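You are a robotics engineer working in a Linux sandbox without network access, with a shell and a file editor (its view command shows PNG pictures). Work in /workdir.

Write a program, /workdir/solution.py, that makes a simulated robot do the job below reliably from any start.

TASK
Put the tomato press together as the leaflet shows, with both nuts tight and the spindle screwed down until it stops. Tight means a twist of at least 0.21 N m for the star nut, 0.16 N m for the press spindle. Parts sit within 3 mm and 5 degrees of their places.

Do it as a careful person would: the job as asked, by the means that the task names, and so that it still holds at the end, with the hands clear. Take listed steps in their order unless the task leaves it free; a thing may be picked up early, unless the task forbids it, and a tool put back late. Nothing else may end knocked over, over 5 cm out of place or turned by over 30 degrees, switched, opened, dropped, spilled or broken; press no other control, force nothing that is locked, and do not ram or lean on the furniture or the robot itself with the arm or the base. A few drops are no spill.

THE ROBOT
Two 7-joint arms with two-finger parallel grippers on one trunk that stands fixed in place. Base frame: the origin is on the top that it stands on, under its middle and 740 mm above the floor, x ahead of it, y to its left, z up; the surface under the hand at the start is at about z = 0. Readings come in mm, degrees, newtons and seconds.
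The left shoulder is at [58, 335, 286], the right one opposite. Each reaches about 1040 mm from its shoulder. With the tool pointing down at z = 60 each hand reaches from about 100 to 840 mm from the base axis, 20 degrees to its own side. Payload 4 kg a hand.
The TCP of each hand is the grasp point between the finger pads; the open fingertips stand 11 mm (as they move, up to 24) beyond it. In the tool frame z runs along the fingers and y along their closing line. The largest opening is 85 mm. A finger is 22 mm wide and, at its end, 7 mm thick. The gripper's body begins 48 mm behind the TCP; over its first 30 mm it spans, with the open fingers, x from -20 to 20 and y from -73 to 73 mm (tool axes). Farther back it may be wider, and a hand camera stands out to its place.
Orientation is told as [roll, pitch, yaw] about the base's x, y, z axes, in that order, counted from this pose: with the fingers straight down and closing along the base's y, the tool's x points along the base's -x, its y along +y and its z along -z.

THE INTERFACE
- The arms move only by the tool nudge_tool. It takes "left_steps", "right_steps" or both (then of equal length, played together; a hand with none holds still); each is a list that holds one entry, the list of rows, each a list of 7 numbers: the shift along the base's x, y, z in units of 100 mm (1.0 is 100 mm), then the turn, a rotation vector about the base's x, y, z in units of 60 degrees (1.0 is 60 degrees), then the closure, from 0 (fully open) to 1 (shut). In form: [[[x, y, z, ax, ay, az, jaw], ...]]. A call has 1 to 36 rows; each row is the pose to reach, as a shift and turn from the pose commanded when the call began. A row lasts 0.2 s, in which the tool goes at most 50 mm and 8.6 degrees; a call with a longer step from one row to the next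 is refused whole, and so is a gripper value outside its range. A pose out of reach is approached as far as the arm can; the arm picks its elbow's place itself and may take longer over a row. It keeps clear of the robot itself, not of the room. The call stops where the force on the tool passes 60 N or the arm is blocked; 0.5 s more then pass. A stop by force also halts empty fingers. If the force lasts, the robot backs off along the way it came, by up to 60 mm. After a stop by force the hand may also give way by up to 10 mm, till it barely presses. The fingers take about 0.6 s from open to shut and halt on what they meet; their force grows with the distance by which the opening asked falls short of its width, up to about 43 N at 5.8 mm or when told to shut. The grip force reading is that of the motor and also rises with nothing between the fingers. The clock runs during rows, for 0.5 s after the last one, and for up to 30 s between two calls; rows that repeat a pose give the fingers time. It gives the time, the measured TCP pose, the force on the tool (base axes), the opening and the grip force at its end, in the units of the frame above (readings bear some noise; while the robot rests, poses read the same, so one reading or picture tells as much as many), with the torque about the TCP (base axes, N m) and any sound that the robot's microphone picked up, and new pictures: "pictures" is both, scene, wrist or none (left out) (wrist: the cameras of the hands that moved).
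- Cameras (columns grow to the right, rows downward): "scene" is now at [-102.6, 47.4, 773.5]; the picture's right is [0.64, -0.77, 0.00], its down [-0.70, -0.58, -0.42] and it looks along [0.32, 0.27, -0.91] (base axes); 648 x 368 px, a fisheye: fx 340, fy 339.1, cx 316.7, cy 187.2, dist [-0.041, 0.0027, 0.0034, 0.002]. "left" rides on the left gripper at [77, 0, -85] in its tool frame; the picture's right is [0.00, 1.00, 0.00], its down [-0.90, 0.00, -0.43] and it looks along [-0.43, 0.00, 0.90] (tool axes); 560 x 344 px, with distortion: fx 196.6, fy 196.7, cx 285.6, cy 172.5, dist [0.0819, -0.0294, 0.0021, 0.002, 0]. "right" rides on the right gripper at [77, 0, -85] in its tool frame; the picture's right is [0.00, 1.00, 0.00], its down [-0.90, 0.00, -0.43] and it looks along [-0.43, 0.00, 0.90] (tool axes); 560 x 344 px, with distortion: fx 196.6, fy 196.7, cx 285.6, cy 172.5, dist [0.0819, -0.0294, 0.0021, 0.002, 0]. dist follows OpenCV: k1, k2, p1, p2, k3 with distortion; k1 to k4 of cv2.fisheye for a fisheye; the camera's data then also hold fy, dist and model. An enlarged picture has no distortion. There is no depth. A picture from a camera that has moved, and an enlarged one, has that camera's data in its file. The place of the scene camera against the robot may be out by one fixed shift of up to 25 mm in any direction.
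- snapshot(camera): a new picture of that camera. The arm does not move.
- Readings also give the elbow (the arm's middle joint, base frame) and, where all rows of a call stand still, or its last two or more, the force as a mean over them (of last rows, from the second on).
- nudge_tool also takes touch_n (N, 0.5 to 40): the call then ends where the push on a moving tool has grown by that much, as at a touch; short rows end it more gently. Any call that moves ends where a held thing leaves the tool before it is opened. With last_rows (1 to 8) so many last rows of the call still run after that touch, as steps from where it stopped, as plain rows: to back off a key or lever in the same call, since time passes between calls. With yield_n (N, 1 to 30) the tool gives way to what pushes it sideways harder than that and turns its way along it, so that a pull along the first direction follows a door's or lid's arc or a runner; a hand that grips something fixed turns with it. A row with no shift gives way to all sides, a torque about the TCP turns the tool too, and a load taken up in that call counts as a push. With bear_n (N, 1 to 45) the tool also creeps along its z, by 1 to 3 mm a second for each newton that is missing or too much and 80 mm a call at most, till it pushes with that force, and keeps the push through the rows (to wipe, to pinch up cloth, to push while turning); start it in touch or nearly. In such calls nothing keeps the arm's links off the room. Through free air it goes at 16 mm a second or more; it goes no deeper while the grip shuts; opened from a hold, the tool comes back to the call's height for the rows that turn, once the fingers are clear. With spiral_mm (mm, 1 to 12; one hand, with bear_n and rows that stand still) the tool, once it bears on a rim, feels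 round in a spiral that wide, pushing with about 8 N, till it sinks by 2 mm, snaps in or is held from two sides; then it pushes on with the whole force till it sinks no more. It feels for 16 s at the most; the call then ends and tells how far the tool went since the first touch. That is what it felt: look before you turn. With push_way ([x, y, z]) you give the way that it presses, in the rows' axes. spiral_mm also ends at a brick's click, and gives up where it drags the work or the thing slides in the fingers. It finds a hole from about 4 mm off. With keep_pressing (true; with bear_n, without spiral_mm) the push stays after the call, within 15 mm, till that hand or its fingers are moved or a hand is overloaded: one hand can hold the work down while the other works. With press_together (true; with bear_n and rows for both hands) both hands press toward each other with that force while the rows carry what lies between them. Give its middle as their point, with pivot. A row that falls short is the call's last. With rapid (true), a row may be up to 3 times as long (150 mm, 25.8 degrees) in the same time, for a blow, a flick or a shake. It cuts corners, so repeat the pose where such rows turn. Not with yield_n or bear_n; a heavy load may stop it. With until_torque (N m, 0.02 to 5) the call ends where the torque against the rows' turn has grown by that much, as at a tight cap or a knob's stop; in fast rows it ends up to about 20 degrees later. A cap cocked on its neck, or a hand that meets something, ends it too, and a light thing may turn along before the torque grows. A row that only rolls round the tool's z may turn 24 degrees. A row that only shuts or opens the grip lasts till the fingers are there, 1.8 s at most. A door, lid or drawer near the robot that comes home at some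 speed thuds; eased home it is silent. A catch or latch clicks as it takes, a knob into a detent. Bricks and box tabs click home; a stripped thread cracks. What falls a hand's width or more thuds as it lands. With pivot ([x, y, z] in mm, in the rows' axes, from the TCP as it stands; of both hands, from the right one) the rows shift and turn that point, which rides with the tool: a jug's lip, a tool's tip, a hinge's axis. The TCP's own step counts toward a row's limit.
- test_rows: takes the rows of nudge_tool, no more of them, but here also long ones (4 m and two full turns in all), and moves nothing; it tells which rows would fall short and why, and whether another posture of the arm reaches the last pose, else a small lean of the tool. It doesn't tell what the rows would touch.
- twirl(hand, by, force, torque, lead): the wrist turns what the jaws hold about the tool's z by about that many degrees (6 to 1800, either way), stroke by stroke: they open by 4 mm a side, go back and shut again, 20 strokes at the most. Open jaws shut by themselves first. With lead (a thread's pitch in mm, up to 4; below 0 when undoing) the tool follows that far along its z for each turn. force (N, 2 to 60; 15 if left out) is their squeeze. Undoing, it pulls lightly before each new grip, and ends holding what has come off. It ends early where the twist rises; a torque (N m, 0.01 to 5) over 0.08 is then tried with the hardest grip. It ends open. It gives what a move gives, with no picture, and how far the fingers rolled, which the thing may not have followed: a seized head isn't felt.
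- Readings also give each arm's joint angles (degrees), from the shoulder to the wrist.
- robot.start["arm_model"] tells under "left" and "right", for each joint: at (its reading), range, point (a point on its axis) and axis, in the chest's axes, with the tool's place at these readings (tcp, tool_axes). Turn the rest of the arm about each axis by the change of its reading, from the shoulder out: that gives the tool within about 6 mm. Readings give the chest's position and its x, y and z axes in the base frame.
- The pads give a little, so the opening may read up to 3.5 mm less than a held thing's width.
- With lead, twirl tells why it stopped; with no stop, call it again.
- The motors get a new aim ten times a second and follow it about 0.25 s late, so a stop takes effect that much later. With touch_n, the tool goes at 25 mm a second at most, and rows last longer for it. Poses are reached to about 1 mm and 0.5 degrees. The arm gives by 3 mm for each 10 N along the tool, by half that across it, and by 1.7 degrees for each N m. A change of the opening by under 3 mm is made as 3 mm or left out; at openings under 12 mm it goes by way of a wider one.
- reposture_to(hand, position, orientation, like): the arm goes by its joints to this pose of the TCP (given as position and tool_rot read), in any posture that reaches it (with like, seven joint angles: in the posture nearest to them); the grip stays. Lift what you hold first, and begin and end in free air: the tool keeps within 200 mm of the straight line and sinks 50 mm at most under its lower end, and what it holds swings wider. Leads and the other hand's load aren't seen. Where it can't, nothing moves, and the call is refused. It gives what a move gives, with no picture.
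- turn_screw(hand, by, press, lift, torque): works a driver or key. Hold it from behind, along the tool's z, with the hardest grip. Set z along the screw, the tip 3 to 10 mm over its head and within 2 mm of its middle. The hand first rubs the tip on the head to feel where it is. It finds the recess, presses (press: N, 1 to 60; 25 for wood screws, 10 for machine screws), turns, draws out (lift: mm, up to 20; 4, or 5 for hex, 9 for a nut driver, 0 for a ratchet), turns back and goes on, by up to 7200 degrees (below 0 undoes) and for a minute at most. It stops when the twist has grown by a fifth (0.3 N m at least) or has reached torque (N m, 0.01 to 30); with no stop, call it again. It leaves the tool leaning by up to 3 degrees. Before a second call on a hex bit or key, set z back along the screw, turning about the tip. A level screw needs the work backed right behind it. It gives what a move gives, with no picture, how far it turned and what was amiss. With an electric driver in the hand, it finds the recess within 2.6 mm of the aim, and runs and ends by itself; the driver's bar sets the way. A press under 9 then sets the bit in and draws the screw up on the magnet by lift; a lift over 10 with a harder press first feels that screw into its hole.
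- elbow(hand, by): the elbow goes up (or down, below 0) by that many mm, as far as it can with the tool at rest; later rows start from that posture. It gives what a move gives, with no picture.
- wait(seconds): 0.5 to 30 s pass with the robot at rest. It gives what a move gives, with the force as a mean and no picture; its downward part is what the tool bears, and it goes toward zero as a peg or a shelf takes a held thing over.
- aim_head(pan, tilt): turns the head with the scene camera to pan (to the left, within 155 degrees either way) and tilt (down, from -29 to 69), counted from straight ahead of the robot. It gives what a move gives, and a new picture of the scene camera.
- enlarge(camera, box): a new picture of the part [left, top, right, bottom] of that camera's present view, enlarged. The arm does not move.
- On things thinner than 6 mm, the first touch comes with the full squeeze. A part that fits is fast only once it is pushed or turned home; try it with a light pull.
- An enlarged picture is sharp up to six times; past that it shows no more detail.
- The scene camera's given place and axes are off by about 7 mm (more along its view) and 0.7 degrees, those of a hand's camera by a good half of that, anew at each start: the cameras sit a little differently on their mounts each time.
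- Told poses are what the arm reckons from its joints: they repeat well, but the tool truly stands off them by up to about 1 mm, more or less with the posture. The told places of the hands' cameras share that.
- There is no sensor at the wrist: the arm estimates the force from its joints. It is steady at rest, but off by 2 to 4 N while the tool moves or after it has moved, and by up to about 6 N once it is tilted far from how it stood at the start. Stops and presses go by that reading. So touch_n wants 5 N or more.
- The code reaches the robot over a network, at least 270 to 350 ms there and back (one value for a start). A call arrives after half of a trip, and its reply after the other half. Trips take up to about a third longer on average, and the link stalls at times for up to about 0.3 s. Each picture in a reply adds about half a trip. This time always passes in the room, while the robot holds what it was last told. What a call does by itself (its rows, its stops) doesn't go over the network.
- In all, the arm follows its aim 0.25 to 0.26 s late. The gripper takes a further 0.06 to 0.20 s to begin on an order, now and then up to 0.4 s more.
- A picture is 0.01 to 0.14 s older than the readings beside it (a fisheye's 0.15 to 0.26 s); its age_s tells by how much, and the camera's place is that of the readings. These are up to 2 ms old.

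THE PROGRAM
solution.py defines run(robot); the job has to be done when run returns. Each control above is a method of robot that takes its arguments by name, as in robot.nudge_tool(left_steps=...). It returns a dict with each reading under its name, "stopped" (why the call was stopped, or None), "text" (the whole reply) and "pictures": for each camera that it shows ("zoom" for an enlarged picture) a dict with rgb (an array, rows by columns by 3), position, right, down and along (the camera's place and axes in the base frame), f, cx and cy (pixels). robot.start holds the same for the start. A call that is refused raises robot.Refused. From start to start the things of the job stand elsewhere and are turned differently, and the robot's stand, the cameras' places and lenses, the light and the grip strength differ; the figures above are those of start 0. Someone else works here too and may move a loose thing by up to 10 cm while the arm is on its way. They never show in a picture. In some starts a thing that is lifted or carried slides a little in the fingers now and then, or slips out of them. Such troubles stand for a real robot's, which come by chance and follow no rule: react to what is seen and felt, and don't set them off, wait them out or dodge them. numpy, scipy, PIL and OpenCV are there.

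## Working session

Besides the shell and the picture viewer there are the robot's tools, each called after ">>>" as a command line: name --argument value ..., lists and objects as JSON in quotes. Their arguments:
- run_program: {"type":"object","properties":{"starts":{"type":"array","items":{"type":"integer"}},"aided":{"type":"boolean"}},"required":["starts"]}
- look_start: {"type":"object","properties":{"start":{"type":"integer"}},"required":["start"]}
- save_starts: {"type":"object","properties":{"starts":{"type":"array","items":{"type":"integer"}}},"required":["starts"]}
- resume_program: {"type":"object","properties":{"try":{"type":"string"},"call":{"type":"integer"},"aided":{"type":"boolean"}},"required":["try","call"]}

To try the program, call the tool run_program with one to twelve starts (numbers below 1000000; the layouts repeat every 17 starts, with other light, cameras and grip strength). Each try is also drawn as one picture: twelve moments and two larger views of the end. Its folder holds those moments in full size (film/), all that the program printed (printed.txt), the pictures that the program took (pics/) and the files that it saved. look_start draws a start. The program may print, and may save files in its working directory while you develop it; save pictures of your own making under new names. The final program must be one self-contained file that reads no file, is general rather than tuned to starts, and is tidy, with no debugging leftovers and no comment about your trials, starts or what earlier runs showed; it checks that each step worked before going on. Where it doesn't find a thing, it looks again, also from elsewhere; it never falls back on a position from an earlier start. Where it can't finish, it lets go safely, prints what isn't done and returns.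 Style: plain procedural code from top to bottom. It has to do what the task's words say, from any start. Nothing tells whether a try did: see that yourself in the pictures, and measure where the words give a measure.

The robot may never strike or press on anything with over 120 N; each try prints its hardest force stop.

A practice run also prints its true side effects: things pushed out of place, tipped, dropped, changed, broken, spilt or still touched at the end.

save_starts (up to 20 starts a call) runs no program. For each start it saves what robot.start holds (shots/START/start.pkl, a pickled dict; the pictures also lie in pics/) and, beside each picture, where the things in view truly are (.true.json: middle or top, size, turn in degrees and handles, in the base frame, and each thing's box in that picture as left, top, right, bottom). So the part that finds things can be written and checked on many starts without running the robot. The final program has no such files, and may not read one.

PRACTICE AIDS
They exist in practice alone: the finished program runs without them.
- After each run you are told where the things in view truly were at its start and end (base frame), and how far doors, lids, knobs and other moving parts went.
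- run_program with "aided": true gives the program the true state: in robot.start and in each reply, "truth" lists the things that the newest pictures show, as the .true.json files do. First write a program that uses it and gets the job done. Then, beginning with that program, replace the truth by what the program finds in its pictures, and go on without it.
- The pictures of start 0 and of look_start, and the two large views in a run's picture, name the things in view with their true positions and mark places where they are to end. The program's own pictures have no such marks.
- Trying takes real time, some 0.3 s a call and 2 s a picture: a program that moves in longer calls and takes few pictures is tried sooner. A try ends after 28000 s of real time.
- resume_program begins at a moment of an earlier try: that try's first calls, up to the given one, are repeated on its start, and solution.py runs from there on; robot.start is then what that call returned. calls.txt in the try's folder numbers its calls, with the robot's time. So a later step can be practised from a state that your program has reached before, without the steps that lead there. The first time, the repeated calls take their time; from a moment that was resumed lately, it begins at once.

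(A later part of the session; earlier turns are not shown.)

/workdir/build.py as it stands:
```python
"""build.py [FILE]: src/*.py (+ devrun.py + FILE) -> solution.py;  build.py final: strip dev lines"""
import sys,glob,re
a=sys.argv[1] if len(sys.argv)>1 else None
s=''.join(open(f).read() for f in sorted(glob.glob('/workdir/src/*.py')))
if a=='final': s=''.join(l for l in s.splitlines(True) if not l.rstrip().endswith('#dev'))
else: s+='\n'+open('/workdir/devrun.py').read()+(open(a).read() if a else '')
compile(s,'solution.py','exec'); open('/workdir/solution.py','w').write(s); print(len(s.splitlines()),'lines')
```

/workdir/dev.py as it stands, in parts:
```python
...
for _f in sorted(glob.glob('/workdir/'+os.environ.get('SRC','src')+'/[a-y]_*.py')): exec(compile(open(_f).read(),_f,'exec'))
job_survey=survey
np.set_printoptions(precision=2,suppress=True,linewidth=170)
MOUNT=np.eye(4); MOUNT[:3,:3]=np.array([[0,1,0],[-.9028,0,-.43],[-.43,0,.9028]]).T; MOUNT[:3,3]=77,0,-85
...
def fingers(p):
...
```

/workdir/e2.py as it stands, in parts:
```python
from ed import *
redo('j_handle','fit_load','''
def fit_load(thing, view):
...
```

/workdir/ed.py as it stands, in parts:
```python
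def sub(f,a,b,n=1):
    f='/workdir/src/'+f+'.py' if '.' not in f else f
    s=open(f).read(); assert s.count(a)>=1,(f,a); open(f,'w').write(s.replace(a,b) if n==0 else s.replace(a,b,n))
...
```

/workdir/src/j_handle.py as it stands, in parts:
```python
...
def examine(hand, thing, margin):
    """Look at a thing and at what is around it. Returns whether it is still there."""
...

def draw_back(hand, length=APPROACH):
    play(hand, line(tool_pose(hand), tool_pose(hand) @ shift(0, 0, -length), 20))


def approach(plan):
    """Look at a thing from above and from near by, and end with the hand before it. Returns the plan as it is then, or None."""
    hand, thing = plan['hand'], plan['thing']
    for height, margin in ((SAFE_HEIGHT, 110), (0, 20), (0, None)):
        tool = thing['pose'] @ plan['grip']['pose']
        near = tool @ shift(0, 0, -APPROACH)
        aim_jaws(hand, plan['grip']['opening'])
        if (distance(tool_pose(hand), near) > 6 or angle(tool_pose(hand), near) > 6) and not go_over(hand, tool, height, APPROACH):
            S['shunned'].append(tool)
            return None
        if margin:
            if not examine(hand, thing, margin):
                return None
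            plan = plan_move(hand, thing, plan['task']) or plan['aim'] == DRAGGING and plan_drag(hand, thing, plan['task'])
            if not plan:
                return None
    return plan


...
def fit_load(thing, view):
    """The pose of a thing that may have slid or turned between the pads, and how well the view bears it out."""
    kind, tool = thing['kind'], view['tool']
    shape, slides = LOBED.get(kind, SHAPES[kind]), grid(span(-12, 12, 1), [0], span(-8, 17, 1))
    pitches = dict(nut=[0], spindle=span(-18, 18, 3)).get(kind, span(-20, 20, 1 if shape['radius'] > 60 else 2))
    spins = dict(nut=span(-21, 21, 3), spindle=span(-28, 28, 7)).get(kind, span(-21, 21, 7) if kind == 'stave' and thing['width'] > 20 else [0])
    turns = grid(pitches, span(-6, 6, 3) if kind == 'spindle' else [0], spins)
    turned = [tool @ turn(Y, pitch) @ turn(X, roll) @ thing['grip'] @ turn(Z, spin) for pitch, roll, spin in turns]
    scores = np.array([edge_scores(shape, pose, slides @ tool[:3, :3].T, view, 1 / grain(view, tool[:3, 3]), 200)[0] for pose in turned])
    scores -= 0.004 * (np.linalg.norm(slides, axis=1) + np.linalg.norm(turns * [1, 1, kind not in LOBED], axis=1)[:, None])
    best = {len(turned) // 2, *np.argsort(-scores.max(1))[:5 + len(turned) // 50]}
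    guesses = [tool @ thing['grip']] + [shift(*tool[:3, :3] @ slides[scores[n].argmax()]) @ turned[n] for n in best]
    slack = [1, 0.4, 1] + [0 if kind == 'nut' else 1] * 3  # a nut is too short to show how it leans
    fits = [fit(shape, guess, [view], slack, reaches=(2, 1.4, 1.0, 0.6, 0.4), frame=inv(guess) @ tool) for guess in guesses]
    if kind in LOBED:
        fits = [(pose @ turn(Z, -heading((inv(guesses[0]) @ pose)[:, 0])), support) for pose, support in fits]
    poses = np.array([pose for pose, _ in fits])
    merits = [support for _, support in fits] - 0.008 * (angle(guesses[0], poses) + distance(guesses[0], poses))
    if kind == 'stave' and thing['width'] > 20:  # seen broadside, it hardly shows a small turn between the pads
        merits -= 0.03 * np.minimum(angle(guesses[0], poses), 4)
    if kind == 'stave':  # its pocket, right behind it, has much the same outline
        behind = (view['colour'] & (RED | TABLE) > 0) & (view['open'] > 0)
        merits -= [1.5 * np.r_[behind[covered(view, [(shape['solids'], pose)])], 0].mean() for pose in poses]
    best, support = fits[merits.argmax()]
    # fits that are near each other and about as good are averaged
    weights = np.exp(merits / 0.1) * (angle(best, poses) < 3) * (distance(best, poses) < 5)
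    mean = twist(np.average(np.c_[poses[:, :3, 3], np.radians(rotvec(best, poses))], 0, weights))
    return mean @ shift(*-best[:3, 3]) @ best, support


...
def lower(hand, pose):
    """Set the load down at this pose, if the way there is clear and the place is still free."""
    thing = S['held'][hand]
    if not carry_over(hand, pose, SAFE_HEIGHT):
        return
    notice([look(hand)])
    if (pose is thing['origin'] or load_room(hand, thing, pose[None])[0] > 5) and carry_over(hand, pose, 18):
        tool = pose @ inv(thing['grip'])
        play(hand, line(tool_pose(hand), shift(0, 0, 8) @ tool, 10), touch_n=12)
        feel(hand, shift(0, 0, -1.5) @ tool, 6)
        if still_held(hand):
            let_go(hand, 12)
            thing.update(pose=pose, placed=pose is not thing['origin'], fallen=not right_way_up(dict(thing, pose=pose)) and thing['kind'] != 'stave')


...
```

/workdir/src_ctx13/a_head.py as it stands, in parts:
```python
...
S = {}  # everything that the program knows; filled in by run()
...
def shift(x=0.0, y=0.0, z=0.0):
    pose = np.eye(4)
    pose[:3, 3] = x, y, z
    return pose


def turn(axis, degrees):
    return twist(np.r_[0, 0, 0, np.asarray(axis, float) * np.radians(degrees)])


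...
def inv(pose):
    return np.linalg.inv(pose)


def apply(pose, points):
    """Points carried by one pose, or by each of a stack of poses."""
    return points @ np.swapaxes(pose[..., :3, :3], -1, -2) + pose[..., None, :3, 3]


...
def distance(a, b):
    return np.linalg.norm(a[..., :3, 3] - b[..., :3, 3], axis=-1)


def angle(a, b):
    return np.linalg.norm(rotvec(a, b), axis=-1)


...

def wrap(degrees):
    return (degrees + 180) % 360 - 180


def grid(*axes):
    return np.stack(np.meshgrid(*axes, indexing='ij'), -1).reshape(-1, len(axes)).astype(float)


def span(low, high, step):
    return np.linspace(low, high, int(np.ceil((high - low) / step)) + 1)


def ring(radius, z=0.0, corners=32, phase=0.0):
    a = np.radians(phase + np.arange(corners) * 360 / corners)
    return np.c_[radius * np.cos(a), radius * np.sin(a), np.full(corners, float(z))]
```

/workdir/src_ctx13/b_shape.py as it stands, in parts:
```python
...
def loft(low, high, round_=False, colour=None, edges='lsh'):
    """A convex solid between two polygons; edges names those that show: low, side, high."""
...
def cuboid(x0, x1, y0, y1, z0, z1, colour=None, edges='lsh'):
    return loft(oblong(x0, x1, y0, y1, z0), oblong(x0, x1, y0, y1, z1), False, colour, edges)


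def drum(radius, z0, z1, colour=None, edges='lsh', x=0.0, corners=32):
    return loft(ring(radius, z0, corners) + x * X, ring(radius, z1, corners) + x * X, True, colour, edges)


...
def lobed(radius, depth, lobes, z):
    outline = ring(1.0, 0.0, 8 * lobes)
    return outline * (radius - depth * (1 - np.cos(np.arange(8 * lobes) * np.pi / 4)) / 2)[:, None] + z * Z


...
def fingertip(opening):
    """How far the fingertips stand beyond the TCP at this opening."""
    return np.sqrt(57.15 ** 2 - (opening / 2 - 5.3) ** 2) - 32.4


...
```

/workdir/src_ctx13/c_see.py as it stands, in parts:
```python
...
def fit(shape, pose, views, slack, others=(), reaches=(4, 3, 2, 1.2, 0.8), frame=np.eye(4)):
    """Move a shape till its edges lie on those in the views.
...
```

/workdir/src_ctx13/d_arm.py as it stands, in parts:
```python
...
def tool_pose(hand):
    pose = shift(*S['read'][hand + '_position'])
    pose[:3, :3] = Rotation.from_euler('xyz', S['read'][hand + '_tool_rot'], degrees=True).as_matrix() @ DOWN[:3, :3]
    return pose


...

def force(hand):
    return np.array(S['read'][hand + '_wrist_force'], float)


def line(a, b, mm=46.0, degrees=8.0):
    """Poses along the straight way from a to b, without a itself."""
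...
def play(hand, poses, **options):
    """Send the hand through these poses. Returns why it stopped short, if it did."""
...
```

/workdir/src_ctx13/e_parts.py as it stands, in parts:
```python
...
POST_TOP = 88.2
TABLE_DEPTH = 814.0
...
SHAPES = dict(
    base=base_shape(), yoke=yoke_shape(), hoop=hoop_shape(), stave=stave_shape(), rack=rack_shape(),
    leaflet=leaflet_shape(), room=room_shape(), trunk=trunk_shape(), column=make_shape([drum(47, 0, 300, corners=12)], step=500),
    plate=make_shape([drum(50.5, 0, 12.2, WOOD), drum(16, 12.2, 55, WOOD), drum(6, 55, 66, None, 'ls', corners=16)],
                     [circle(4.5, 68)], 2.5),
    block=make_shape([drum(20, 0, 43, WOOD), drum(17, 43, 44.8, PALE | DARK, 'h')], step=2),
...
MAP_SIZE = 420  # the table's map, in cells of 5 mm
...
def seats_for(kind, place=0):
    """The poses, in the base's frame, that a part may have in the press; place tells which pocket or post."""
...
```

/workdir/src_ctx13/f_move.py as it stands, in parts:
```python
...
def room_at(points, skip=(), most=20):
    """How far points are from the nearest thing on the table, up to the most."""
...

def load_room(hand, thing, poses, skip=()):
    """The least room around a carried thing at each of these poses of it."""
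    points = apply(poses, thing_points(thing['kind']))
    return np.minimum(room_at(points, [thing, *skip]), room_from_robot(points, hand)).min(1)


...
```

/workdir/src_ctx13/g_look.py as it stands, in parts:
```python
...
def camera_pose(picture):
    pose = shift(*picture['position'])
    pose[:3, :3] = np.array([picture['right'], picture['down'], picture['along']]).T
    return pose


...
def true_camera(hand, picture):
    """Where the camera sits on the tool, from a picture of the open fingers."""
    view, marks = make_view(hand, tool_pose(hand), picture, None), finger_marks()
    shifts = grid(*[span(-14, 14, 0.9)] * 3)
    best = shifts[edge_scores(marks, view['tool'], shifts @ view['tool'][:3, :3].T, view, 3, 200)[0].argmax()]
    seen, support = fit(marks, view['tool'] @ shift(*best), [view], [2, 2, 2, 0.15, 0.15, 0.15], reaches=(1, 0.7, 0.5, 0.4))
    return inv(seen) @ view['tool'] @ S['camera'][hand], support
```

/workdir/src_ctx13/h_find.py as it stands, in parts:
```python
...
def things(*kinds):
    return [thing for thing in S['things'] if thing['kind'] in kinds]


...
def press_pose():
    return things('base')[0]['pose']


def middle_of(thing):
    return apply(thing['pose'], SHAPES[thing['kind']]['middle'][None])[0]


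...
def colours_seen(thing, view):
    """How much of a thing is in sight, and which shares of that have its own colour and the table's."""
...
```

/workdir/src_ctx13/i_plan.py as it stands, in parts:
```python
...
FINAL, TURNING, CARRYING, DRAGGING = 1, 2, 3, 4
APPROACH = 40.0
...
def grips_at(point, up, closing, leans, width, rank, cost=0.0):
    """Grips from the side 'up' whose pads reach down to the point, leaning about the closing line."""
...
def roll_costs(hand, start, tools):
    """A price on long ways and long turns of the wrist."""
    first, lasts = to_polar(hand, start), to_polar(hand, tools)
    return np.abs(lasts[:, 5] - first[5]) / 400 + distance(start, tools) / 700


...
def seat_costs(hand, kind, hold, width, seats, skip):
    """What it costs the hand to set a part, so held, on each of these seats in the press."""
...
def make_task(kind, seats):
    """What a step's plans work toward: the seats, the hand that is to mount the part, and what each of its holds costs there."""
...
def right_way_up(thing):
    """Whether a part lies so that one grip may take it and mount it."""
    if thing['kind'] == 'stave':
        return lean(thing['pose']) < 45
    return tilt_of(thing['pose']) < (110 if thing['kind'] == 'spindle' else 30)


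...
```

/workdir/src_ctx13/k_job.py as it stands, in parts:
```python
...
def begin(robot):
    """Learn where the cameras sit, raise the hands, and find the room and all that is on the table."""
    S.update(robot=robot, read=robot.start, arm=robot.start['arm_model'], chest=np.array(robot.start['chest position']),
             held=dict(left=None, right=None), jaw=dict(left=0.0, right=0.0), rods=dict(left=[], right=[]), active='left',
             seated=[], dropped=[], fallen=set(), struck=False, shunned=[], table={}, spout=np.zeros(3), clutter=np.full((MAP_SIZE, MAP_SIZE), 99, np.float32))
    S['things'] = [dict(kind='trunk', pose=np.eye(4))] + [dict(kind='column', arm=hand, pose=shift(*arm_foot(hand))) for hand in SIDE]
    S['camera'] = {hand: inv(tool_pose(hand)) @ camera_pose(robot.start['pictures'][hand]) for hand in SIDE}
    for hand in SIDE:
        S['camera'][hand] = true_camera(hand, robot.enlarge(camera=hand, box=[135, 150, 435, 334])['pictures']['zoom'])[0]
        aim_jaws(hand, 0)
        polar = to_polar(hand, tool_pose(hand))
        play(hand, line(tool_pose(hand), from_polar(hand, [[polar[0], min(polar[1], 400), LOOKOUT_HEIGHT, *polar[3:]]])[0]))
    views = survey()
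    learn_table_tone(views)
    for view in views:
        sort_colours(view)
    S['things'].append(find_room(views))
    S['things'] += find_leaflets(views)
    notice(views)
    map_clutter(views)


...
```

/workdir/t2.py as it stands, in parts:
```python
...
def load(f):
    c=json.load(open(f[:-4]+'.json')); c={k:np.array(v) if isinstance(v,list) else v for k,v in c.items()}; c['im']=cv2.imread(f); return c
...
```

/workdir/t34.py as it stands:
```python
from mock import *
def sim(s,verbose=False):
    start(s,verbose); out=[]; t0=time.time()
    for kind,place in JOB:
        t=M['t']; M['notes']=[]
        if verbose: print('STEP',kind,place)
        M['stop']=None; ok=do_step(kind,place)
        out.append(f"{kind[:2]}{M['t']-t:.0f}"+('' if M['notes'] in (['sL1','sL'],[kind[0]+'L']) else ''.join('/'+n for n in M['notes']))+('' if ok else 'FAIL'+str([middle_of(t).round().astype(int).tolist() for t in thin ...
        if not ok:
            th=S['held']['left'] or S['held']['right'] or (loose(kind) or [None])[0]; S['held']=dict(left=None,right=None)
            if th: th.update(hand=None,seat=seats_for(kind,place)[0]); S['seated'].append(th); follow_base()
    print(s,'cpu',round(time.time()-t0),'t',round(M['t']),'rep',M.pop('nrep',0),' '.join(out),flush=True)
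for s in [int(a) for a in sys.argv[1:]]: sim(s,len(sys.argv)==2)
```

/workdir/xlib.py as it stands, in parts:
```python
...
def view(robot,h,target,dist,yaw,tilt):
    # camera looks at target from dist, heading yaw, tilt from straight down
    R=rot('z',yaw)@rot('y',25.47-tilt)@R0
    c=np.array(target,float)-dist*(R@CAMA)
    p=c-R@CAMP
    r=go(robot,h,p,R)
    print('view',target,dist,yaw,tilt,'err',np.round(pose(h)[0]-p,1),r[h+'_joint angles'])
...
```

```bash
cd /workdir && sed -n 205,245p src/h_find.py; for l in 43 60 110 130 180 291 333; do sed -n "$((l-1)),$((l+1))p" src/i_plan.py; echo --; done; for l in 78 94 147; do sed -n "$((l-1)),$((l+1))p" src/e_parts.py; echo --; done; sed -n '141,143p;248,250p' src/h_find.py; head -4 src/b_shape.py src/c_see.py src/d_arm.py src/e_parts.py src/h_find.py src/i_plan.py; tail -n 3 src/a_head.py src/b_shape.py src/c_see.py
```

```text
def settle(thing, views, reach):
    """Fit a thing to the best of the views. Returns whether edges and colours there bear it out."""
    kind, shape = thing['kind'], SHAPES[thing['kind']]
    view, thing['blur'] = best_view(thing, views)
    fine = max(0.8, 0.6 * grain(view, middle_of(thing)))
    options = dict(others=blocks_of(neighbours(thing)), reaches=np.geomspace(max(reach, 2 * fine), fine, 5))
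    may_lean = kind == 'stave' or thing.get('fallen')
    pose = levelled(thing, view) if may_lean else thing['pose']
    pose, support = fit_part(kind, pose, view, [5, 5, 0, 0, 0, 0 if looks_round(kind, pose) else 5],
                             inv(pose) @ shift(*middle_of(dict(thing, pose=pose))), options)
    if may_lean:
        free, free_support = fit_part(kind, thing['pose'], view, [6, 6, 6, 8, 8, 8], shift(*shape['middle']), options)
        sunk = room_at(apply(pose, thing_points(kind)), [thing]).min() < -3.5
        raised = apply(free - pose, shape['middle'][None])[0, 2] > (2 + 2 * fine) * min(1, 55 / shape['radius'])
        if free_support > support + (-0.05 if sunk else 0.08) and raised:
            pose, support = free, free_support
    thing['pose'] = spout_first(pose, views) if kind == 'base' and support > 0.35 else pose
    shown, own, bare = colours_seen(thing, view)
    thing.update(support=support, likeness=support * own)
    log('   fit', kind, middle_of(thing), 'tilt %.1f blur %.2f support %.2f shown %.2f own %.2f bare %.2f' % (tilt_of(pose), thing['blur'], support, shown, own, bare))  #dev
    return support > 0.35 and support * own > 0.33 and own > 0.65 and shown > 0.2


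def explain(view, some):
    """Close the pixels that these things account for."""
    for thing in some:
        own = np.bitwise_or.reduce(SHAPES[thing['kind']]['spot_colours']) if thing['kind'] in COUNTS else 255
        size = 1 + int(np.clip(1.5 / grain(view, middle_of(thing)), 1, 6)) + 4 * (thing['kind'] not in COUNTS)
        view['open'] = view['open'] & ~(covered(view, blocks_of([thing]), size) & ((view['colour'] != WOOD) | (own & WOOD > 0)))


def blobs(view, colour):
    """The open pixels of a colour, without those in thin streaks."""
    size = 3 + 2 * int(1.2 * view['f'] / view['eye'][2])
    return np.argwhere(cv2.erode((view['colour'] & colour > 0) * view['open'], np.ones((size, size), np.uint8)))[:, ::-1]


def search_step(kind):
    return np.clip(SHAPES[kind]['radius'] / 10, 3.5, 9)
        for place, closing, width in ((0, Z, 36), (0, X, 2), (25, Z, 2), (-25, Z, 2), (25, X, 2), (-25, X, 2)):
            grips += grips_at(np.array([0, 6 * end, place]), end * Y, closing, [0, 25, -25, 45, -45], width, DRAGGING, abs(place) / 25 - width / 60)
        grips += grips_at(28 * end * Z, end * Z, Y, [0, 15, -15], 10, FINAL)
--
            level = grips_at(np.array([x * side, 0, 38]), Z, Y, [0, 20, -20, 40, -40], 22.6, CARRYING, x / 30)
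            grips += level + [dict(grip, pose=shift(0, 0, 48) @ turn(X, a) @ shift(0, 0, -48) @ grip['pose'], width=26, cost=grip['cost'] + abs(a) / 6)
                              for grip in level for a in (12, -12, 21, -21)]
--
    costs = np.full(len(tools), 999.0)
    index = np.flatnonzero((tools[:, 2, 2] < -0.15) & (apply(tools, grid([-11, 11], [-opening / 2, opening / 2], [fingertip(opening)]))[..., 2].min(1) > -1.5))
    room = np.full(len(index), 30.0)
--
    found = []
    for spare, most in [(0, 0.42)] if rank == DRAGGING else [(11, 0.42), (6, 0.8 if pose is thing['pose'] and thing.get('fallen') else 0.42)]:
        for width in {grip['width'] for grip, skew in zip(grips, skews) if skew < most}:
--
    """Of the seats in the press, the cheapest for a thing held by this grip, and its cost."""
    costs = seat_costs(hand, thing['kind'], grip['hold'], grip['width'], seats, [thing]) + roll_costs(hand, start, press_pose() @ seats @ grip['hold'])
    return seats[costs.argmin()], costs.min()
--
    costs = hand_costs(hand, np.array([grip['pose'] for grip in grips]), 2, [])
    found = [dict(grip, pose=inv(thing['pose']) @ grip['pose'], opening=2, cost=grip['cost'] + cost) for grip, cost in zip(grips, costs) if cost < 99]
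    return sorted(found, key=lambda grip: grip['cost'])
--
    """What it costs at worst to turn each nut, if its post stands off by this much."""
    return np.array([max(make_task('nut', shift(*off) @ seats_for('nut', place))['cost'] for off in ring(margin, 0, 4)) for place in (0, 1)])

--
    outline = oblong(0, TABLE_DEPTH, -1900, 0, 0)[[0, 3, 2, 1]]
    wall, railing = cuboid(-1500, 1500, 0, 900, -100, 2000, None, ''), cuboid(TABLE_DEPTH + 15, TABLE_DEPTH + 200, -3000, 0, -100, 320, None, '')
    return make_shape([wall, railing], [(outline + 0.5 * Z, Z)], 20)
--
def star_shape():
    solids = [drum(9, 0, 8, None, 'ls', corners=16), drum(13.5, 8.2, 22, None, ''), loft(lobed(15, 1.4, 8, 8.2), lobed(15, 1.4, 8, 22), True)]
    return make_shape(solids, [circle(4, 22)], 1.0)
--
# the thread's pitch, the twist (N m) that leaves it safely tight, the part's height in the end and that of the fingertips that turn it
THREADS = dict(nut=dict(pitch=1.25, torque=0.32, end=POST_TOP + 12, tips=110), spindle=dict(pitch=4.0, torque=0.26, end=FLOOR + 107.5, tips=180))

--
    return [other for other in S['things'] if other is not thing and other['kind'] != 'room'
            and np.linalg.norm(middle_of(other) - middle_of(thing)) < SHAPES[other['kind']]['radius'] + SHAPES[thing['kind']]['radius'] + 130]

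def guesses(kind, rests, propped, rest_of):
    """Poses that a thing may have where its colour shows, with their scores. If that is a common one, it is propped only on known things."""
    colour, anchor, period = SIGNS[kind]
==> src/b_shape.py <==

# ---------------------------------------------------------------- shapes

TABLE, WOOD, BROWN, RED, DARK, PALE, OTHER = 1, 2, 4, 8, 16, 32, 64  # the colours that pictures are sorted into

==> src/c_see.py <==

# ---------------------------------------------------------------- pictures

def project(view, points):

==> src/d_arm.py <==

# ---------------------------------------------------------------- the arms

SIDE = {'left': 1, 'right': -1}

==> src/e_parts.py <==


# ---------------------------------------------------------------- the things


==> src/h_find.py <==


# ---------------------------------------------------------------- finding things


==> src/i_plan.py <==


# ---------------------------------------------------------------- choosing grips and places

==> src/a_head.py <==
    a = np.radians(phase + np.arange(corners) * 360 / corners)
    return np.c_[radius * np.cos(a), radius * np.sin(a), np.full(corners, float(z))]


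==> src/b_shape.py <==
    solids = hand_solids(opening)
    groups = [skin(solids[:4], 8.5), skin(solids[4:7], 18), skin(solids[7:], 30)]
    return np.vstack(groups), np.repeat([0.0, 2.0, 5.0], [len(group) for group in groups])

==> src/c_see.py <==
    rows, columns = pixel_table(view, points, shifts)
    shown = view['open'][rows, columns]
    return (((view['colour'][rows, columns] & colours) > 0) * shown).sum(1) / np.maximum(shown.sum(1), 1)
```

```bash
cd /workdir && cat > tt.py <<'EOF'
import dev
from dev import *
S['camera']={}
out=[]
for d in sorted(glob.glob('runs/02[1-5]_start*')):
    row=[]
    for k,hand in ((1,'left'),(3,'right')):
        fs=sorted(glob.glob(d+'/pics/*_zoom.json'))[:2]; f=fs[0 if hand=='left' else 1]
        p=json.load(open(f)); p['rgb']=cv2.imread(f[:-5]+'.png')[...,::-1].copy()
        cam=camera_pose(p); tool=cam@inv(MOUNT)
        S['camera'][hand]=MOUNT; 
        dev.tool_pose=lambda h:tool
        c,sup=true_camera(hand,p)
        row+=[sup,distance(c,MOUNT),angle(c,MOUNT)]
    out.append(row)
out=np.array(out); print(len(out)); print(np.percentile(out,[0,5,50,95,100],axis=0))
EOF
timeout 500 python3 tt.py
```

```text
48
[[ 0.87  1.3   0.04  0.92  0.76  0.02]
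 [ 0.94  1.87  0.04  0.94  1.57  0.06]
 [ 0.98  4.01  0.11  0.98  4.65  0.12]
 [ 1.    8.48  0.23  1.    9.82  0.2 ]
 [ 1.    9.88  0.26  1.   11.91  0.26]]
```

```bash
cd /workdir && cp -r src src_ctx14a && cat > /tmp/e.py <<'EOF'
from ed import *
import re,glob
# dead code -> dev only
sub('a_head','''def wrap(degrees):
    return (degrees + 180) % 360 - 180


''','')
sub('d_arm','''def force(hand):
    return np.array(S['read'][hand + '_wrist_force'], float)


''','')
extra='''def wrap(degrees): return (degrees + 180) % 360 - 180
def force(hand): return np.array(S['read'][hand + '_wrist_force'], float)
'''
open('/workdir/devrun.py','a').write(extra)
s=open('/workdir/dev.py').read(); open('/workdir/dev.py','w').write(s.replace('job_survey=survey\n','job_survey=survey\n'+extra,1))
sub('f_move','def load_room(hand, thing, poses, skip=()):','def load_room(hand, thing, poses):')
sub('f_move','room_at(points, [thing, *skip])','room_at(points, [thing])')
sub('j_handle','''def draw_back(hand, length=APPROACH):
    play(hand, line(tool_pose(hand), tool_pose(hand) @ shift(0, 0, -length), 20))''','''def draw_back(hand):
    play(hand, line(tool_pose(hand), tool_pose(hand) @ shift(0, 0, -APPROACH), 20))''')
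sub('h_find','''    shown, own, bare = colours_seen(thing, view)
    thing.update(support=support, likeness=support * own)
''','''    shown, own, _ = colours_seen(thing, view)
    thing.update(support=support, likeness=support * own)
    bare = _  #dev
''')
sub('j_handle','''    guesses = [tool @ thing['grip']] + [''','''    held = tool @ thing['grip']
    starts = [held] + [''')
sub('j_handle','frame=inv(guess) @ tool) for guess in guesses]','frame=inv(start) @ tool) for start in starts]')
sub('j_handle','fits = [fit(shape, guess, [view], slack','fits = [fit(shape, start, [view], slack')
sub('j_handle','guesses[0]','held',0)
# guards
sub('j_handle','''            if not examine(hand, thing, margin):
                return None
            plan = plan_move''','''            if not examine(hand, thing, margin) or not things('base'):
                return None
            plan = plan_move''')
sub('g_look','''    """Where the camera sits on the tool, from a picture of the open fingers."""''','''    """Where the camera sits on the tool, from a picture of the open fingers; as told, if they don't show well."""''')
sub('g_look','''    return inv(seen) @ view['tool'] @ S['camera'][hand], support''','''    return inv(seen) @ view['tool'] @ S['camera'][hand] if support > 0.5 else S['camera'][hand]''')
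sub('k_job',"['pictures']['zoom'])[0]\n","['pictures']['zoom'])\n")
# long lines
sub('k_job','''             seated=[], dropped=[], fallen=set(), struck=False, shunned=[], table={}, spout=np.zeros(3), clutter=np.full((MAP_SIZE, MAP_SIZE), 99, np.float32))''',
'''             seated=[], dropped=[], fallen=set(), struck=False, shunned=[], table={}, spout=np.zeros(3),
             clutter=np.full((MAP_SIZE, MAP_SIZE), 99, np.float32))''')
sub('j_handle','''            thing.update(pose=pose, placed=pose is not thing['origin'], fallen=not right_way_up(dict(thing, pose=pose)) and thing['kind'] != 'stave')''',
'''            thing.update(pose=pose, placed=pose is not thing['origin'])
            thing['fallen'] = not right_way_up(thing) and thing['kind'] != 'stave\'''')
sub('j_handle','''    spins = dict(nut=span(-21, 21, 3), spindle=span(-28, 28, 7)).get(kind, span(-21, 21, 7) if kind == 'stave' and thing['width'] > 20 else [0])''',
'''    broadside = kind == 'stave' and thing['width'] > 20
    spins = dict(nut=span(-21, 21, 3), spindle=span(-28, 28, 7)).get(kind, span(-21, 21, 7) if broadside else [0])''')
sub('j_handle','''    if kind == 'stave' and thing['width'] > 20:  # seen broadside, it hardly shows a small turn between the pads''','''    if broadside:  # it hardly shows a small turn between the pads''')
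sub('i_plan','''            grips += grips_at(np.array([0, 6 * end, place]), end * Y, closing, [0, 25, -25, 45, -45], width, DRAGGING, abs(place) / 25 - width / 60)''',
'''            cost = abs(place) / 25 - width / 60
            grips += grips_at(np.array([0, 6 * end, place]), end * Y, closing, [0, 25, -25, 45, -45], width, DRAGGING, cost)''')
sub('i_plan','''            grips += level + [dict(grip, pose=shift(0, 0, 48) @ turn(X, a) @ shift(0, 0, -48) @ grip['pose'], width=26, cost=grip['cost'] + abs(a) / 6)
                              for grip in level for a in (12, -12, 21, -21)]''',
'''            grips += level + [dict(grip, pose=shift(0, 0, 48) @ turn(X, a) @ shift(0, 0, -48) @ grip['pose'],
                                   width=26, cost=grip['cost'] + abs(a) / 6) for grip in level for a in (12, -12, 21, -21)]''')
sub('i_plan','''    index = np.flatnonzero((tools[:, 2, 2] < -0.15) & (apply(tools, grid([-11, 11], [-opening / 2, opening / 2], [fingertip(opening)]))[..., 2].min(1) > -1.5))''',
'''    tips = apply(tools, grid([-11, 11], [-opening / 2, opening / 2], [fingertip(opening)]))
    index = np.flatnonzero((tools[:, 2, 2] < -0.15) & (tips[..., 2].min(1) > -1.5))''')
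sub('i_plan','''    for spare, most in [(0, 0.42)] if rank == DRAGGING else [(11, 0.42), (6, 0.8 if pose is thing['pose'] and thing.get('fallen') else 0.42)]:''',
'''    fallen = pose is thing['pose'] and thing.get('fallen')
    for spare, most in [(0, 0.42)] if rank == DRAGGING else [(11, 0.42), (6, 0.8 if fallen else 0.42)]:''')
sub('i_plan','''    costs = seat_costs(hand, thing['kind'], grip['hold'], grip['width'], seats, [thing]) + roll_costs(hand, start, press_pose() @ seats @ grip['hold'])''',
'''    costs = seat_costs(hand, thing['kind'], grip['hold'], grip['width'], seats, [thing])
    costs = costs + roll_costs(hand, start, press_pose() @ seats @ grip['hold'])''')
sub('i_plan','''    found = [dict(grip, pose=inv(thing['pose']) @ grip['pose'], opening=2, cost=grip['cost'] + cost) for grip, cost in zip(grips, costs) if cost < 99]''',
'''    found = [dict(grip, pose=inv(thing['pose']) @ grip['pose'], opening=2, cost=grip['cost'] + cost)
             for grip, cost in zip(grips, costs) if cost < 99]''')
sub('i_plan','''    return np.array([max(make_task('nut', shift(*off) @ seats_for('nut', place))['cost'] for off in ring(margin, 0, 4)) for place in (0, 1)])''',
'''    return np.array([max(make_task('nut', shift(*off) @ seats_for('nut', place))['cost'] for off in ring(margin, 0, 4))
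                     for place in (0, 1)])''')
sub('e_parts','''    wall, railing = cuboid(-1500, 1500, 0, 900, -100, 2000, None, ''), cuboid(TABLE_DEPTH + 15, TABLE_DEPTH + 200, -3000, 0, -100, 320, None, '')''',
'''    wall = cuboid(-1500, 1500, 0, 900, -100, 2000, None, '')
    railing = cuboid(TABLE_DEPTH + 15, TABLE_DEPTH + 200, -3000, 0, -100, 320, None, '')''')
sub('e_parts','''    solids = [drum(9, 0, 8, None, 'ls', corners=16), drum(13.5, 8.2, 22, None, ''), loft(lobed(15, 1.4, 8, 8.2), lobed(15, 1.4, 8, 22), True)]''',
'''    solids = [drum(9, 0, 8, None, 'ls', corners=16), drum(13.5, 8.2, 22, None, ''),
              loft(lobed(15, 1.4, 8, 8.2), lobed(15, 1.4, 8, 22), True)]''')
sub('e_parts','''THREADS = dict(nut=dict(pitch=1.25, torque=0.32, end=POST_TOP + 12, tips=110), spindle=dict(''','''THREADS = dict(nut=dict(pitch=1.25, torque=0.32, end=POST_TOP + 12, tips=110),
               spindle=dict(''')
sub('h_find','''    return [other for other in S['things'] if other is not thing and other['kind'] != 'room'
            and np.linalg.norm(middle_of(other) - middle_of(thing)) < SHAPES[other['kind']]['radius'] + SHAPES[thing['kind']]['radius'] + 130]''',
'''    reach = SHAPES[thing['kind']]['radius'] + 130
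    return [other for other in S['things'] if other is not thing and other['kind'] != 'room'
            and np.linalg.norm(middle_of(other) - middle_of(thing)) < SHAPES[other['kind']]['radius'] + reach]''')
sub('h_find','''    """Poses that a thing may have where its colour shows, with their scores. If that is a common one, it is propped only on known things."""''',
'''    """Poses that a thing may have where its colour shows, with their scores.

    If that colour is a common one, the thing is propped only on known things.
    """''')
# blank lines
for n,f in enumerate(sorted(glob.glob('/workdir/src/*.py'))):
    s=re.sub(r'\n{4,}','\n\n\n',open(f).read()).strip('\n')+'\n'
    open(f,'w').write(s if n==0 else '\n\n'+s)
EOF
PYTHONPATH=/workdir python3 /tmp/e.py && python3 build.py final && python3 t95.py; diff -r src_ctx14a src | grep -c '^[<>]'; grep -n "true_camera" *.py | grep -v solution | cut -c1-160; sed -n 120,150p src/i_plan.py; sed -n 36,66p src/i_plan.py; sed -n 106,118p src/i_plan.py; grep -n "def right_way_up" -A4 src/*.py
```

```text
2461 lines
unused top ['run']
default never used shift x
default never used ring z
default never used ring corners
default never used slab colour
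undefined command {'refusal'}
default never used seats_for place
default never used on_table margin
2461 lines; >140: 0 >150: 0 max 140 >120 142
[] []
94
tt.py:13:        c,sup=true_camera(hand,p)
x1.py:7:        S['camera'][hand],s=true_camera(hand,p); log(hand,s,(inv(S['told'][hand])@S['camera'][hand])[:3,3])
x2.py:7:        S['camera'][hand],s=true_camera(hand,p); log(hand,s,(inv(S['told'][hand])@S['camera'][hand])[:3,3])
        reach = postures(hand, poses)[1].reshape(3, -1).max(0)
        costs[index] = reach + 2 * np.maximum(0, 1 - room / 14) ** 2
    failures = sum(np.exp(-(distance(tools, tool) / 70) ** 2 - (angle(tools, tool) / 35) ** 2) for tool in S['shunned'])
    return np.where(failures > 1.9, 999, costs + 3 * failures)


def usable_grips(hand, thing, pose, rank):
    """The grips of this rank that the hand can take on the thing at this pose, the cheapest first."""
    spin = turn(Z, heading(pose[2, :3]) - 90 if thing['kind'] in ROUND and lean(pose) > 10 else 0)
    grips = [dict(grip, pose=spin @ grip['pose'], hold=spin @ grip['hold']) for grip in grips_on(thing['kind']) if grip['rank'] == rank]
    skews = [abs(pose[2, :3] @ grip['pose'][:3, 1]) for grip in grips]
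    found = []
    fallen = pose is thing['pose'] and thing.get('fallen')
    for spare, most in [(0, 0.42)] if rank == DRAGGING else [(11, 0.42), (6, 0.8 if fallen else 0.42)]:
        for width in {grip['width'] for grip, skew in zip(grips, skews) if skew < most}:
            some = [grip for grip, skew in zip(grips, skews) if skew < most and grip['width'] == width]
            costs = hand_costs(hand, pose @ np.array([grip['pose'] for grip in some]), width + spare, [thing])
            found += [dict(grip, opening=width + spare, cost=grip['cost'] + cost) for grip, cost in zip(some, costs) if cost < 99]
        if found:
            break
    return sorted(found, key=lambda grip: grip['cost'])


def way_out(hand, thing, grip):
    """Shifts that free a gripped thing: straight up, or first out from under what is above it. None if there are none."""
    pose = thing['pose']
    ways = ring(1.0, 0, 8, heading(pose[:3, 2]))[[0, 4, 2, 6, 1, 3, 5, 7]]
    tight = min(load_room(hand, thing, pose[None])[0], 0) - 1.0
    for slide in [np.zeros(3), *(25 * ways), *(50 * ways[:2]), *(80 * ways[:2])]:
        corners = [slide + 1.5 * Z, slide + APPROACH * Z]
        steps = [corners[0] * part for part in span(0, 1, 0.2)] + [corners[0] + z * Z for z in span(0, APPROACH, 6)]
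            for up, closing, depth, width in ((Y, X, -3.8, 32), (X, Y, -9, 10)):
                point = depth * face * up + end * place * Z
                toward = np.cross(face * up, end * Z) @ closing
                grips += grips_at(point, face * up, closing, toward * np.array([33, 44, 55]), width, TURNING, cost - 0.5)
                grips += grips_at(point, face * up, closing, toward * np.array([-30, -15, 0, 18]), width, CARRYING, 0.5 - cost)
    for end in (1, -1):
        for place, closing, width in ((0, Z, 36), (0, X, 2), (25, Z, 2), (-25, Z, 2), (25, X, 2), (-25, X, 2)):
            cost = abs(place) / 25 - width / 60
            grips += grips_at(np.array([0, 6 * end, place]), end * Y, closing, [0, 25, -25, 45, -45], width, DRAGGING, cost)
        grips += grips_at(28 * end * Z, end * Z, Y, [0, 15, -15], 10, FINAL)
        grips += grips_at(28 * end * Z, end * Z, Y, [35, -35], 10, CARRYING)
        grips += grips_at(28 * end * Z, end * Z, X, [0, 20, -20, 40, -40], 32, CARRYING)
    return grips


def yoke_grips():
    """A skew grip rolls the yoke flat against the pads, so it then holds it like the level one."""
    grips = pinches('yoke', 51.5 * Z, Z, 25) + pinches('yoke', 51.5 * Z, Y, 31.6)
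    for side in (1, -1):
        for x, z, closing, width in ((40, 49, Z, 18), (62, 48, Z, 16.5), (40, 49, Y, 22.6), (70, 48, Y, 22.6), (116, 6, X, 66)):
            grips += pinches('yoke', np.array([x * side, 0, z]), closing, width)
        grips += grips_at(np.array([30 * side, 0, 38]), Z, Y, [0, 15, -15], 22.6, FINAL)
        grips += grips_at(np.array([115 * side, 0, 1.2]), Z, X, [56, -56, 63, -63], 70, TURNING)
        for x in (30, 62):
            level = grips_at(np.array([x * side, 0, 38]), Z, Y, [0, 20, -20, 40, -40], 22.6, CARRYING, x / 30)
            grips += level + [dict(grip, pose=shift(0, 0, 48) @ turn(X, a) @ shift(0, 0, -48) @ grip['pose'],
                                   width=26, cost=grip['cost'] + abs(a) / 6) for grip in level for a in (12, -12, 21, -21)]
    return grips


def grips_across(kind, closing):


def hand_costs(hand, tools, opening, skip):
    """What it costs to bring the hand to each of these poses along its fingers; 999 where it can't be."""
    costs = np.full(len(tools), 999.0)
    tips = apply(tools, grid([-11, 11], [-opening / 2, opening / 2], [fingertip(opening)]))
    index = np.flatnonzero((tools[:, 2, 2] < -0.15) & (tips[..., 2].min(1) > -1.5))
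    room = np.full(len(index), 30.0)
    for back in (0, APPROACH):
        if len(index):
            room = np.minimum(room, hand_room(hand, tools[index] @ shift(0, 0, -back), opening, skip) - back / 10)
            index, room = index[room > 0.5], room[room > 0.5]
    if len(index):
src/i_plan.py:254:def right_way_up(thing):
src/i_plan.py-255-    """Whether a part lies so that one grip may take it and mount it."""
src/i_plan.py-256-    if thing['kind'] == 'stave':
src/i_plan.py-257-        return lean(thing['pose']) < 45
src/i_plan.py-258-    return tilt_of(thing['pose']) < (110 if thing['kind'] == 'spindle' else 30)
```

```bash
cd /workdir && cat all.sh && sh all.sh t34.py 400 2>&1 | tail -40 | cut -c1-170; python3 build.py final
```

```text
python3 $1 0 1 2 3 4 5 6 7 8 > /tmp/o1 2>&1 &  python3 $1 9 10 11 12 13 14 15 16 > /tmp/o2 2>&1; wait; cat /tmp/o1 /tmp/o2 | cut -c1-${2:-500}
0 cpu 34 t 1264 rep 28 pl51/pL1/pL bl29 st31 st54 st54 st59 st85/sL2/sL1/sL st59 st53 st53 st87/sL2/sL1/sL st104/drag/drag/drag/sL1/sL ho58/hL1/hL yo59/yL1/yL nu120 nu114
1 cpu 18 t 1259 rep 32 pl48 bl27 st30 st30 st65 st82/sL2/sL1/sL st79/sL2/sL1/sL st85/sL2/sL1/sL st94/sL2/sL1/sL st83/sL2/sL1/sL st82/sL2/sL1/sL st64 ho26 yo26 nu153/nL1/n
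2 cpu 16 t 1197 rep 23 pl52 bl62/bR1/bL st33 st85/sL2/sL1/sL st55 st57 st83/sL2/sL1/sL st61 st56 st54 st58 st56 ho51/hL1/hL yo27 nu111 nu107 sp148
3 cpu 22 t 1276 rep 27 pl71/pR1/pL bl23 st33 st56 st54 st78/sL2/sL1/sL st63 st76/sL2/sL1/sL st77/sL2/sL1/sL st54 st129/yL1/sL2/sL1/sL st82/drag/sL1/sL ho26 yo27 nu138/nL1
4 cpu 23 t 1391 rep 62 pl89/pR1/pL bl100/bR1/bL st33 st73 st77/sL2/sL1/sL st81/sL2/sL1/sL st65 st59 st83/sL2/sL1/sL st54 st59 st93/sL2/sL1/sL ho73/hL/hL yo26 nu116 nu108 
5 cpu 16 t 1248 rep 33 pl36 bl29 st67 st63 st63 st52 st58 st100/sL2/sL1/sL st53 st92/sL2/sL1/sL st57 st104/yL1/sL2/sL1/sL ho26 yo25 nu114 nu122 sp147
6 cpu 24 t 1269 rep 32 pl47/shift[42. 18.]/pL bl50/bL1/bL st58 st61 st60 st60 st62 st58 st78/sL2/sL1/sL st87/sL2/sL1/sL st63 st79/sL2/sL1/sL ho26 yo29 nu143/nL1/nL nu112 
7 cpu 24 t 1288 rep 30 pl48 bl27 st64 st82/sL2/sL1/sL st61 st61 st77/sL2/sL1/sL st55 st55 st121/yL1/sL2/sL1/sL st99/drag/sL2/sL1/sL st72/drag/sL1/sL ho55/hL1/hL yo27 nu11
8 cpu 14 t 1134 rep 29 pl28 bl30 st26 st27 st71 st68 st80/sL2/sL1/sL st58 st54 st63 st78/sL2/sL1/sL st67 ho27 yo27 nu132/nL1/nL nu116 sp142
9 cpu 15 t 1144 rep 21 pl31 bl24 st29 st64 st58 st54 st73/sL2/sL1/sL st73/sL2/sL1/sL st53 st77/sL2/sL1/sL st57 st67 ho48/hL1/hL yo34 nu110 nu112 sp139
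10 cpu 16 t 1022 rep 19 pl31 bl28 st37 st27 st27 st27 st29 st55 st75/sL2/sL1/sL st53 st57 st72/drag/sL1/sL ho48/hL1/hL yo27 nu111 nu121 sp158
11 cpu 16 t 1229 rep 28 pl34 bl28 st59 st61 st74/sL2/sL1/sL st60 st58 st56 st57 st101/sL2/sL1/sL st59 st77/drag/sL1/sL ho57/hL1/hL yo26 nu117 nu121 sp143
12 cpu 17 t 1239 rep 27 pl29 bl32 st67 st68 st56 st55 st56 st77/sL2/sL1/sL st54 st54 st122/yL1/sL2/sL1/sL st58 ho51/hL1/hL yo26 nu136/nL1/nL nu108 sp150
13 cpu 19 t 1265 rep 29 pl39 bl41 st52 st55 st80/sL2/sL1/sL st78/sL2/sL1/sL st54 st85/sL2/sL1/sL st75/sL2/sL1/sL st54 st60 st73/drag/sL1/sL ho29 yo53/yL1/yL nu123 nu129 s
14 cpu 18 t 1137 rep 23 pl30 bl28 st65 st55 st59 st83/sL2/sL1/sL st64 st79/sL2/sL1/sL st77/sL2/sL1/sL st78/sL2/sL1/sL st61 st80/drag/sL1/sL ho50/hL1/hL yo27 nu114 nu0/sea
15 cpu 18 t 1253 rep 33 pl50 bl74/bR1/bL st67 st55 st58 st52 st86/sL2/sL1/sL st81/sL2/sL1/sL st76/sL2/sL1/sL st56 st58 st72/drag/sL1/sL ho26 yo27 nu153/nR1/nL nu109 sp111
16 cpu 19 t 1271 rep 42 pl28 bl76/bL1/bL st33 st27 st55 st56 st88/sL2/sL1/sL st69 st79/sL2/sL1/sL st83/sL2/sL1/sL st83/sL2/sL1/sL st58 ho27 yo26 nu157/nR1/nL nu121 sp165
2461 lines
```

```bash
cd /workdir && grep -c "FAIL\|Traceback" /tmp/o1 /tmp/o2; cp -r src src_ctx14 && cp solution.py final_v1.py && grep -n "log(\|keep(\|#dev\|open(" solution.py | head; df -h /workdir | tail -1
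```

```text
/tmp/o1:0
/tmp/o2:1
275:    r, g, b = np.moveaxis(np.log(rgb.astype(np.float32) + 8), 2, 0)
/dev/vda        252G  9.2G   72G  12% /
```

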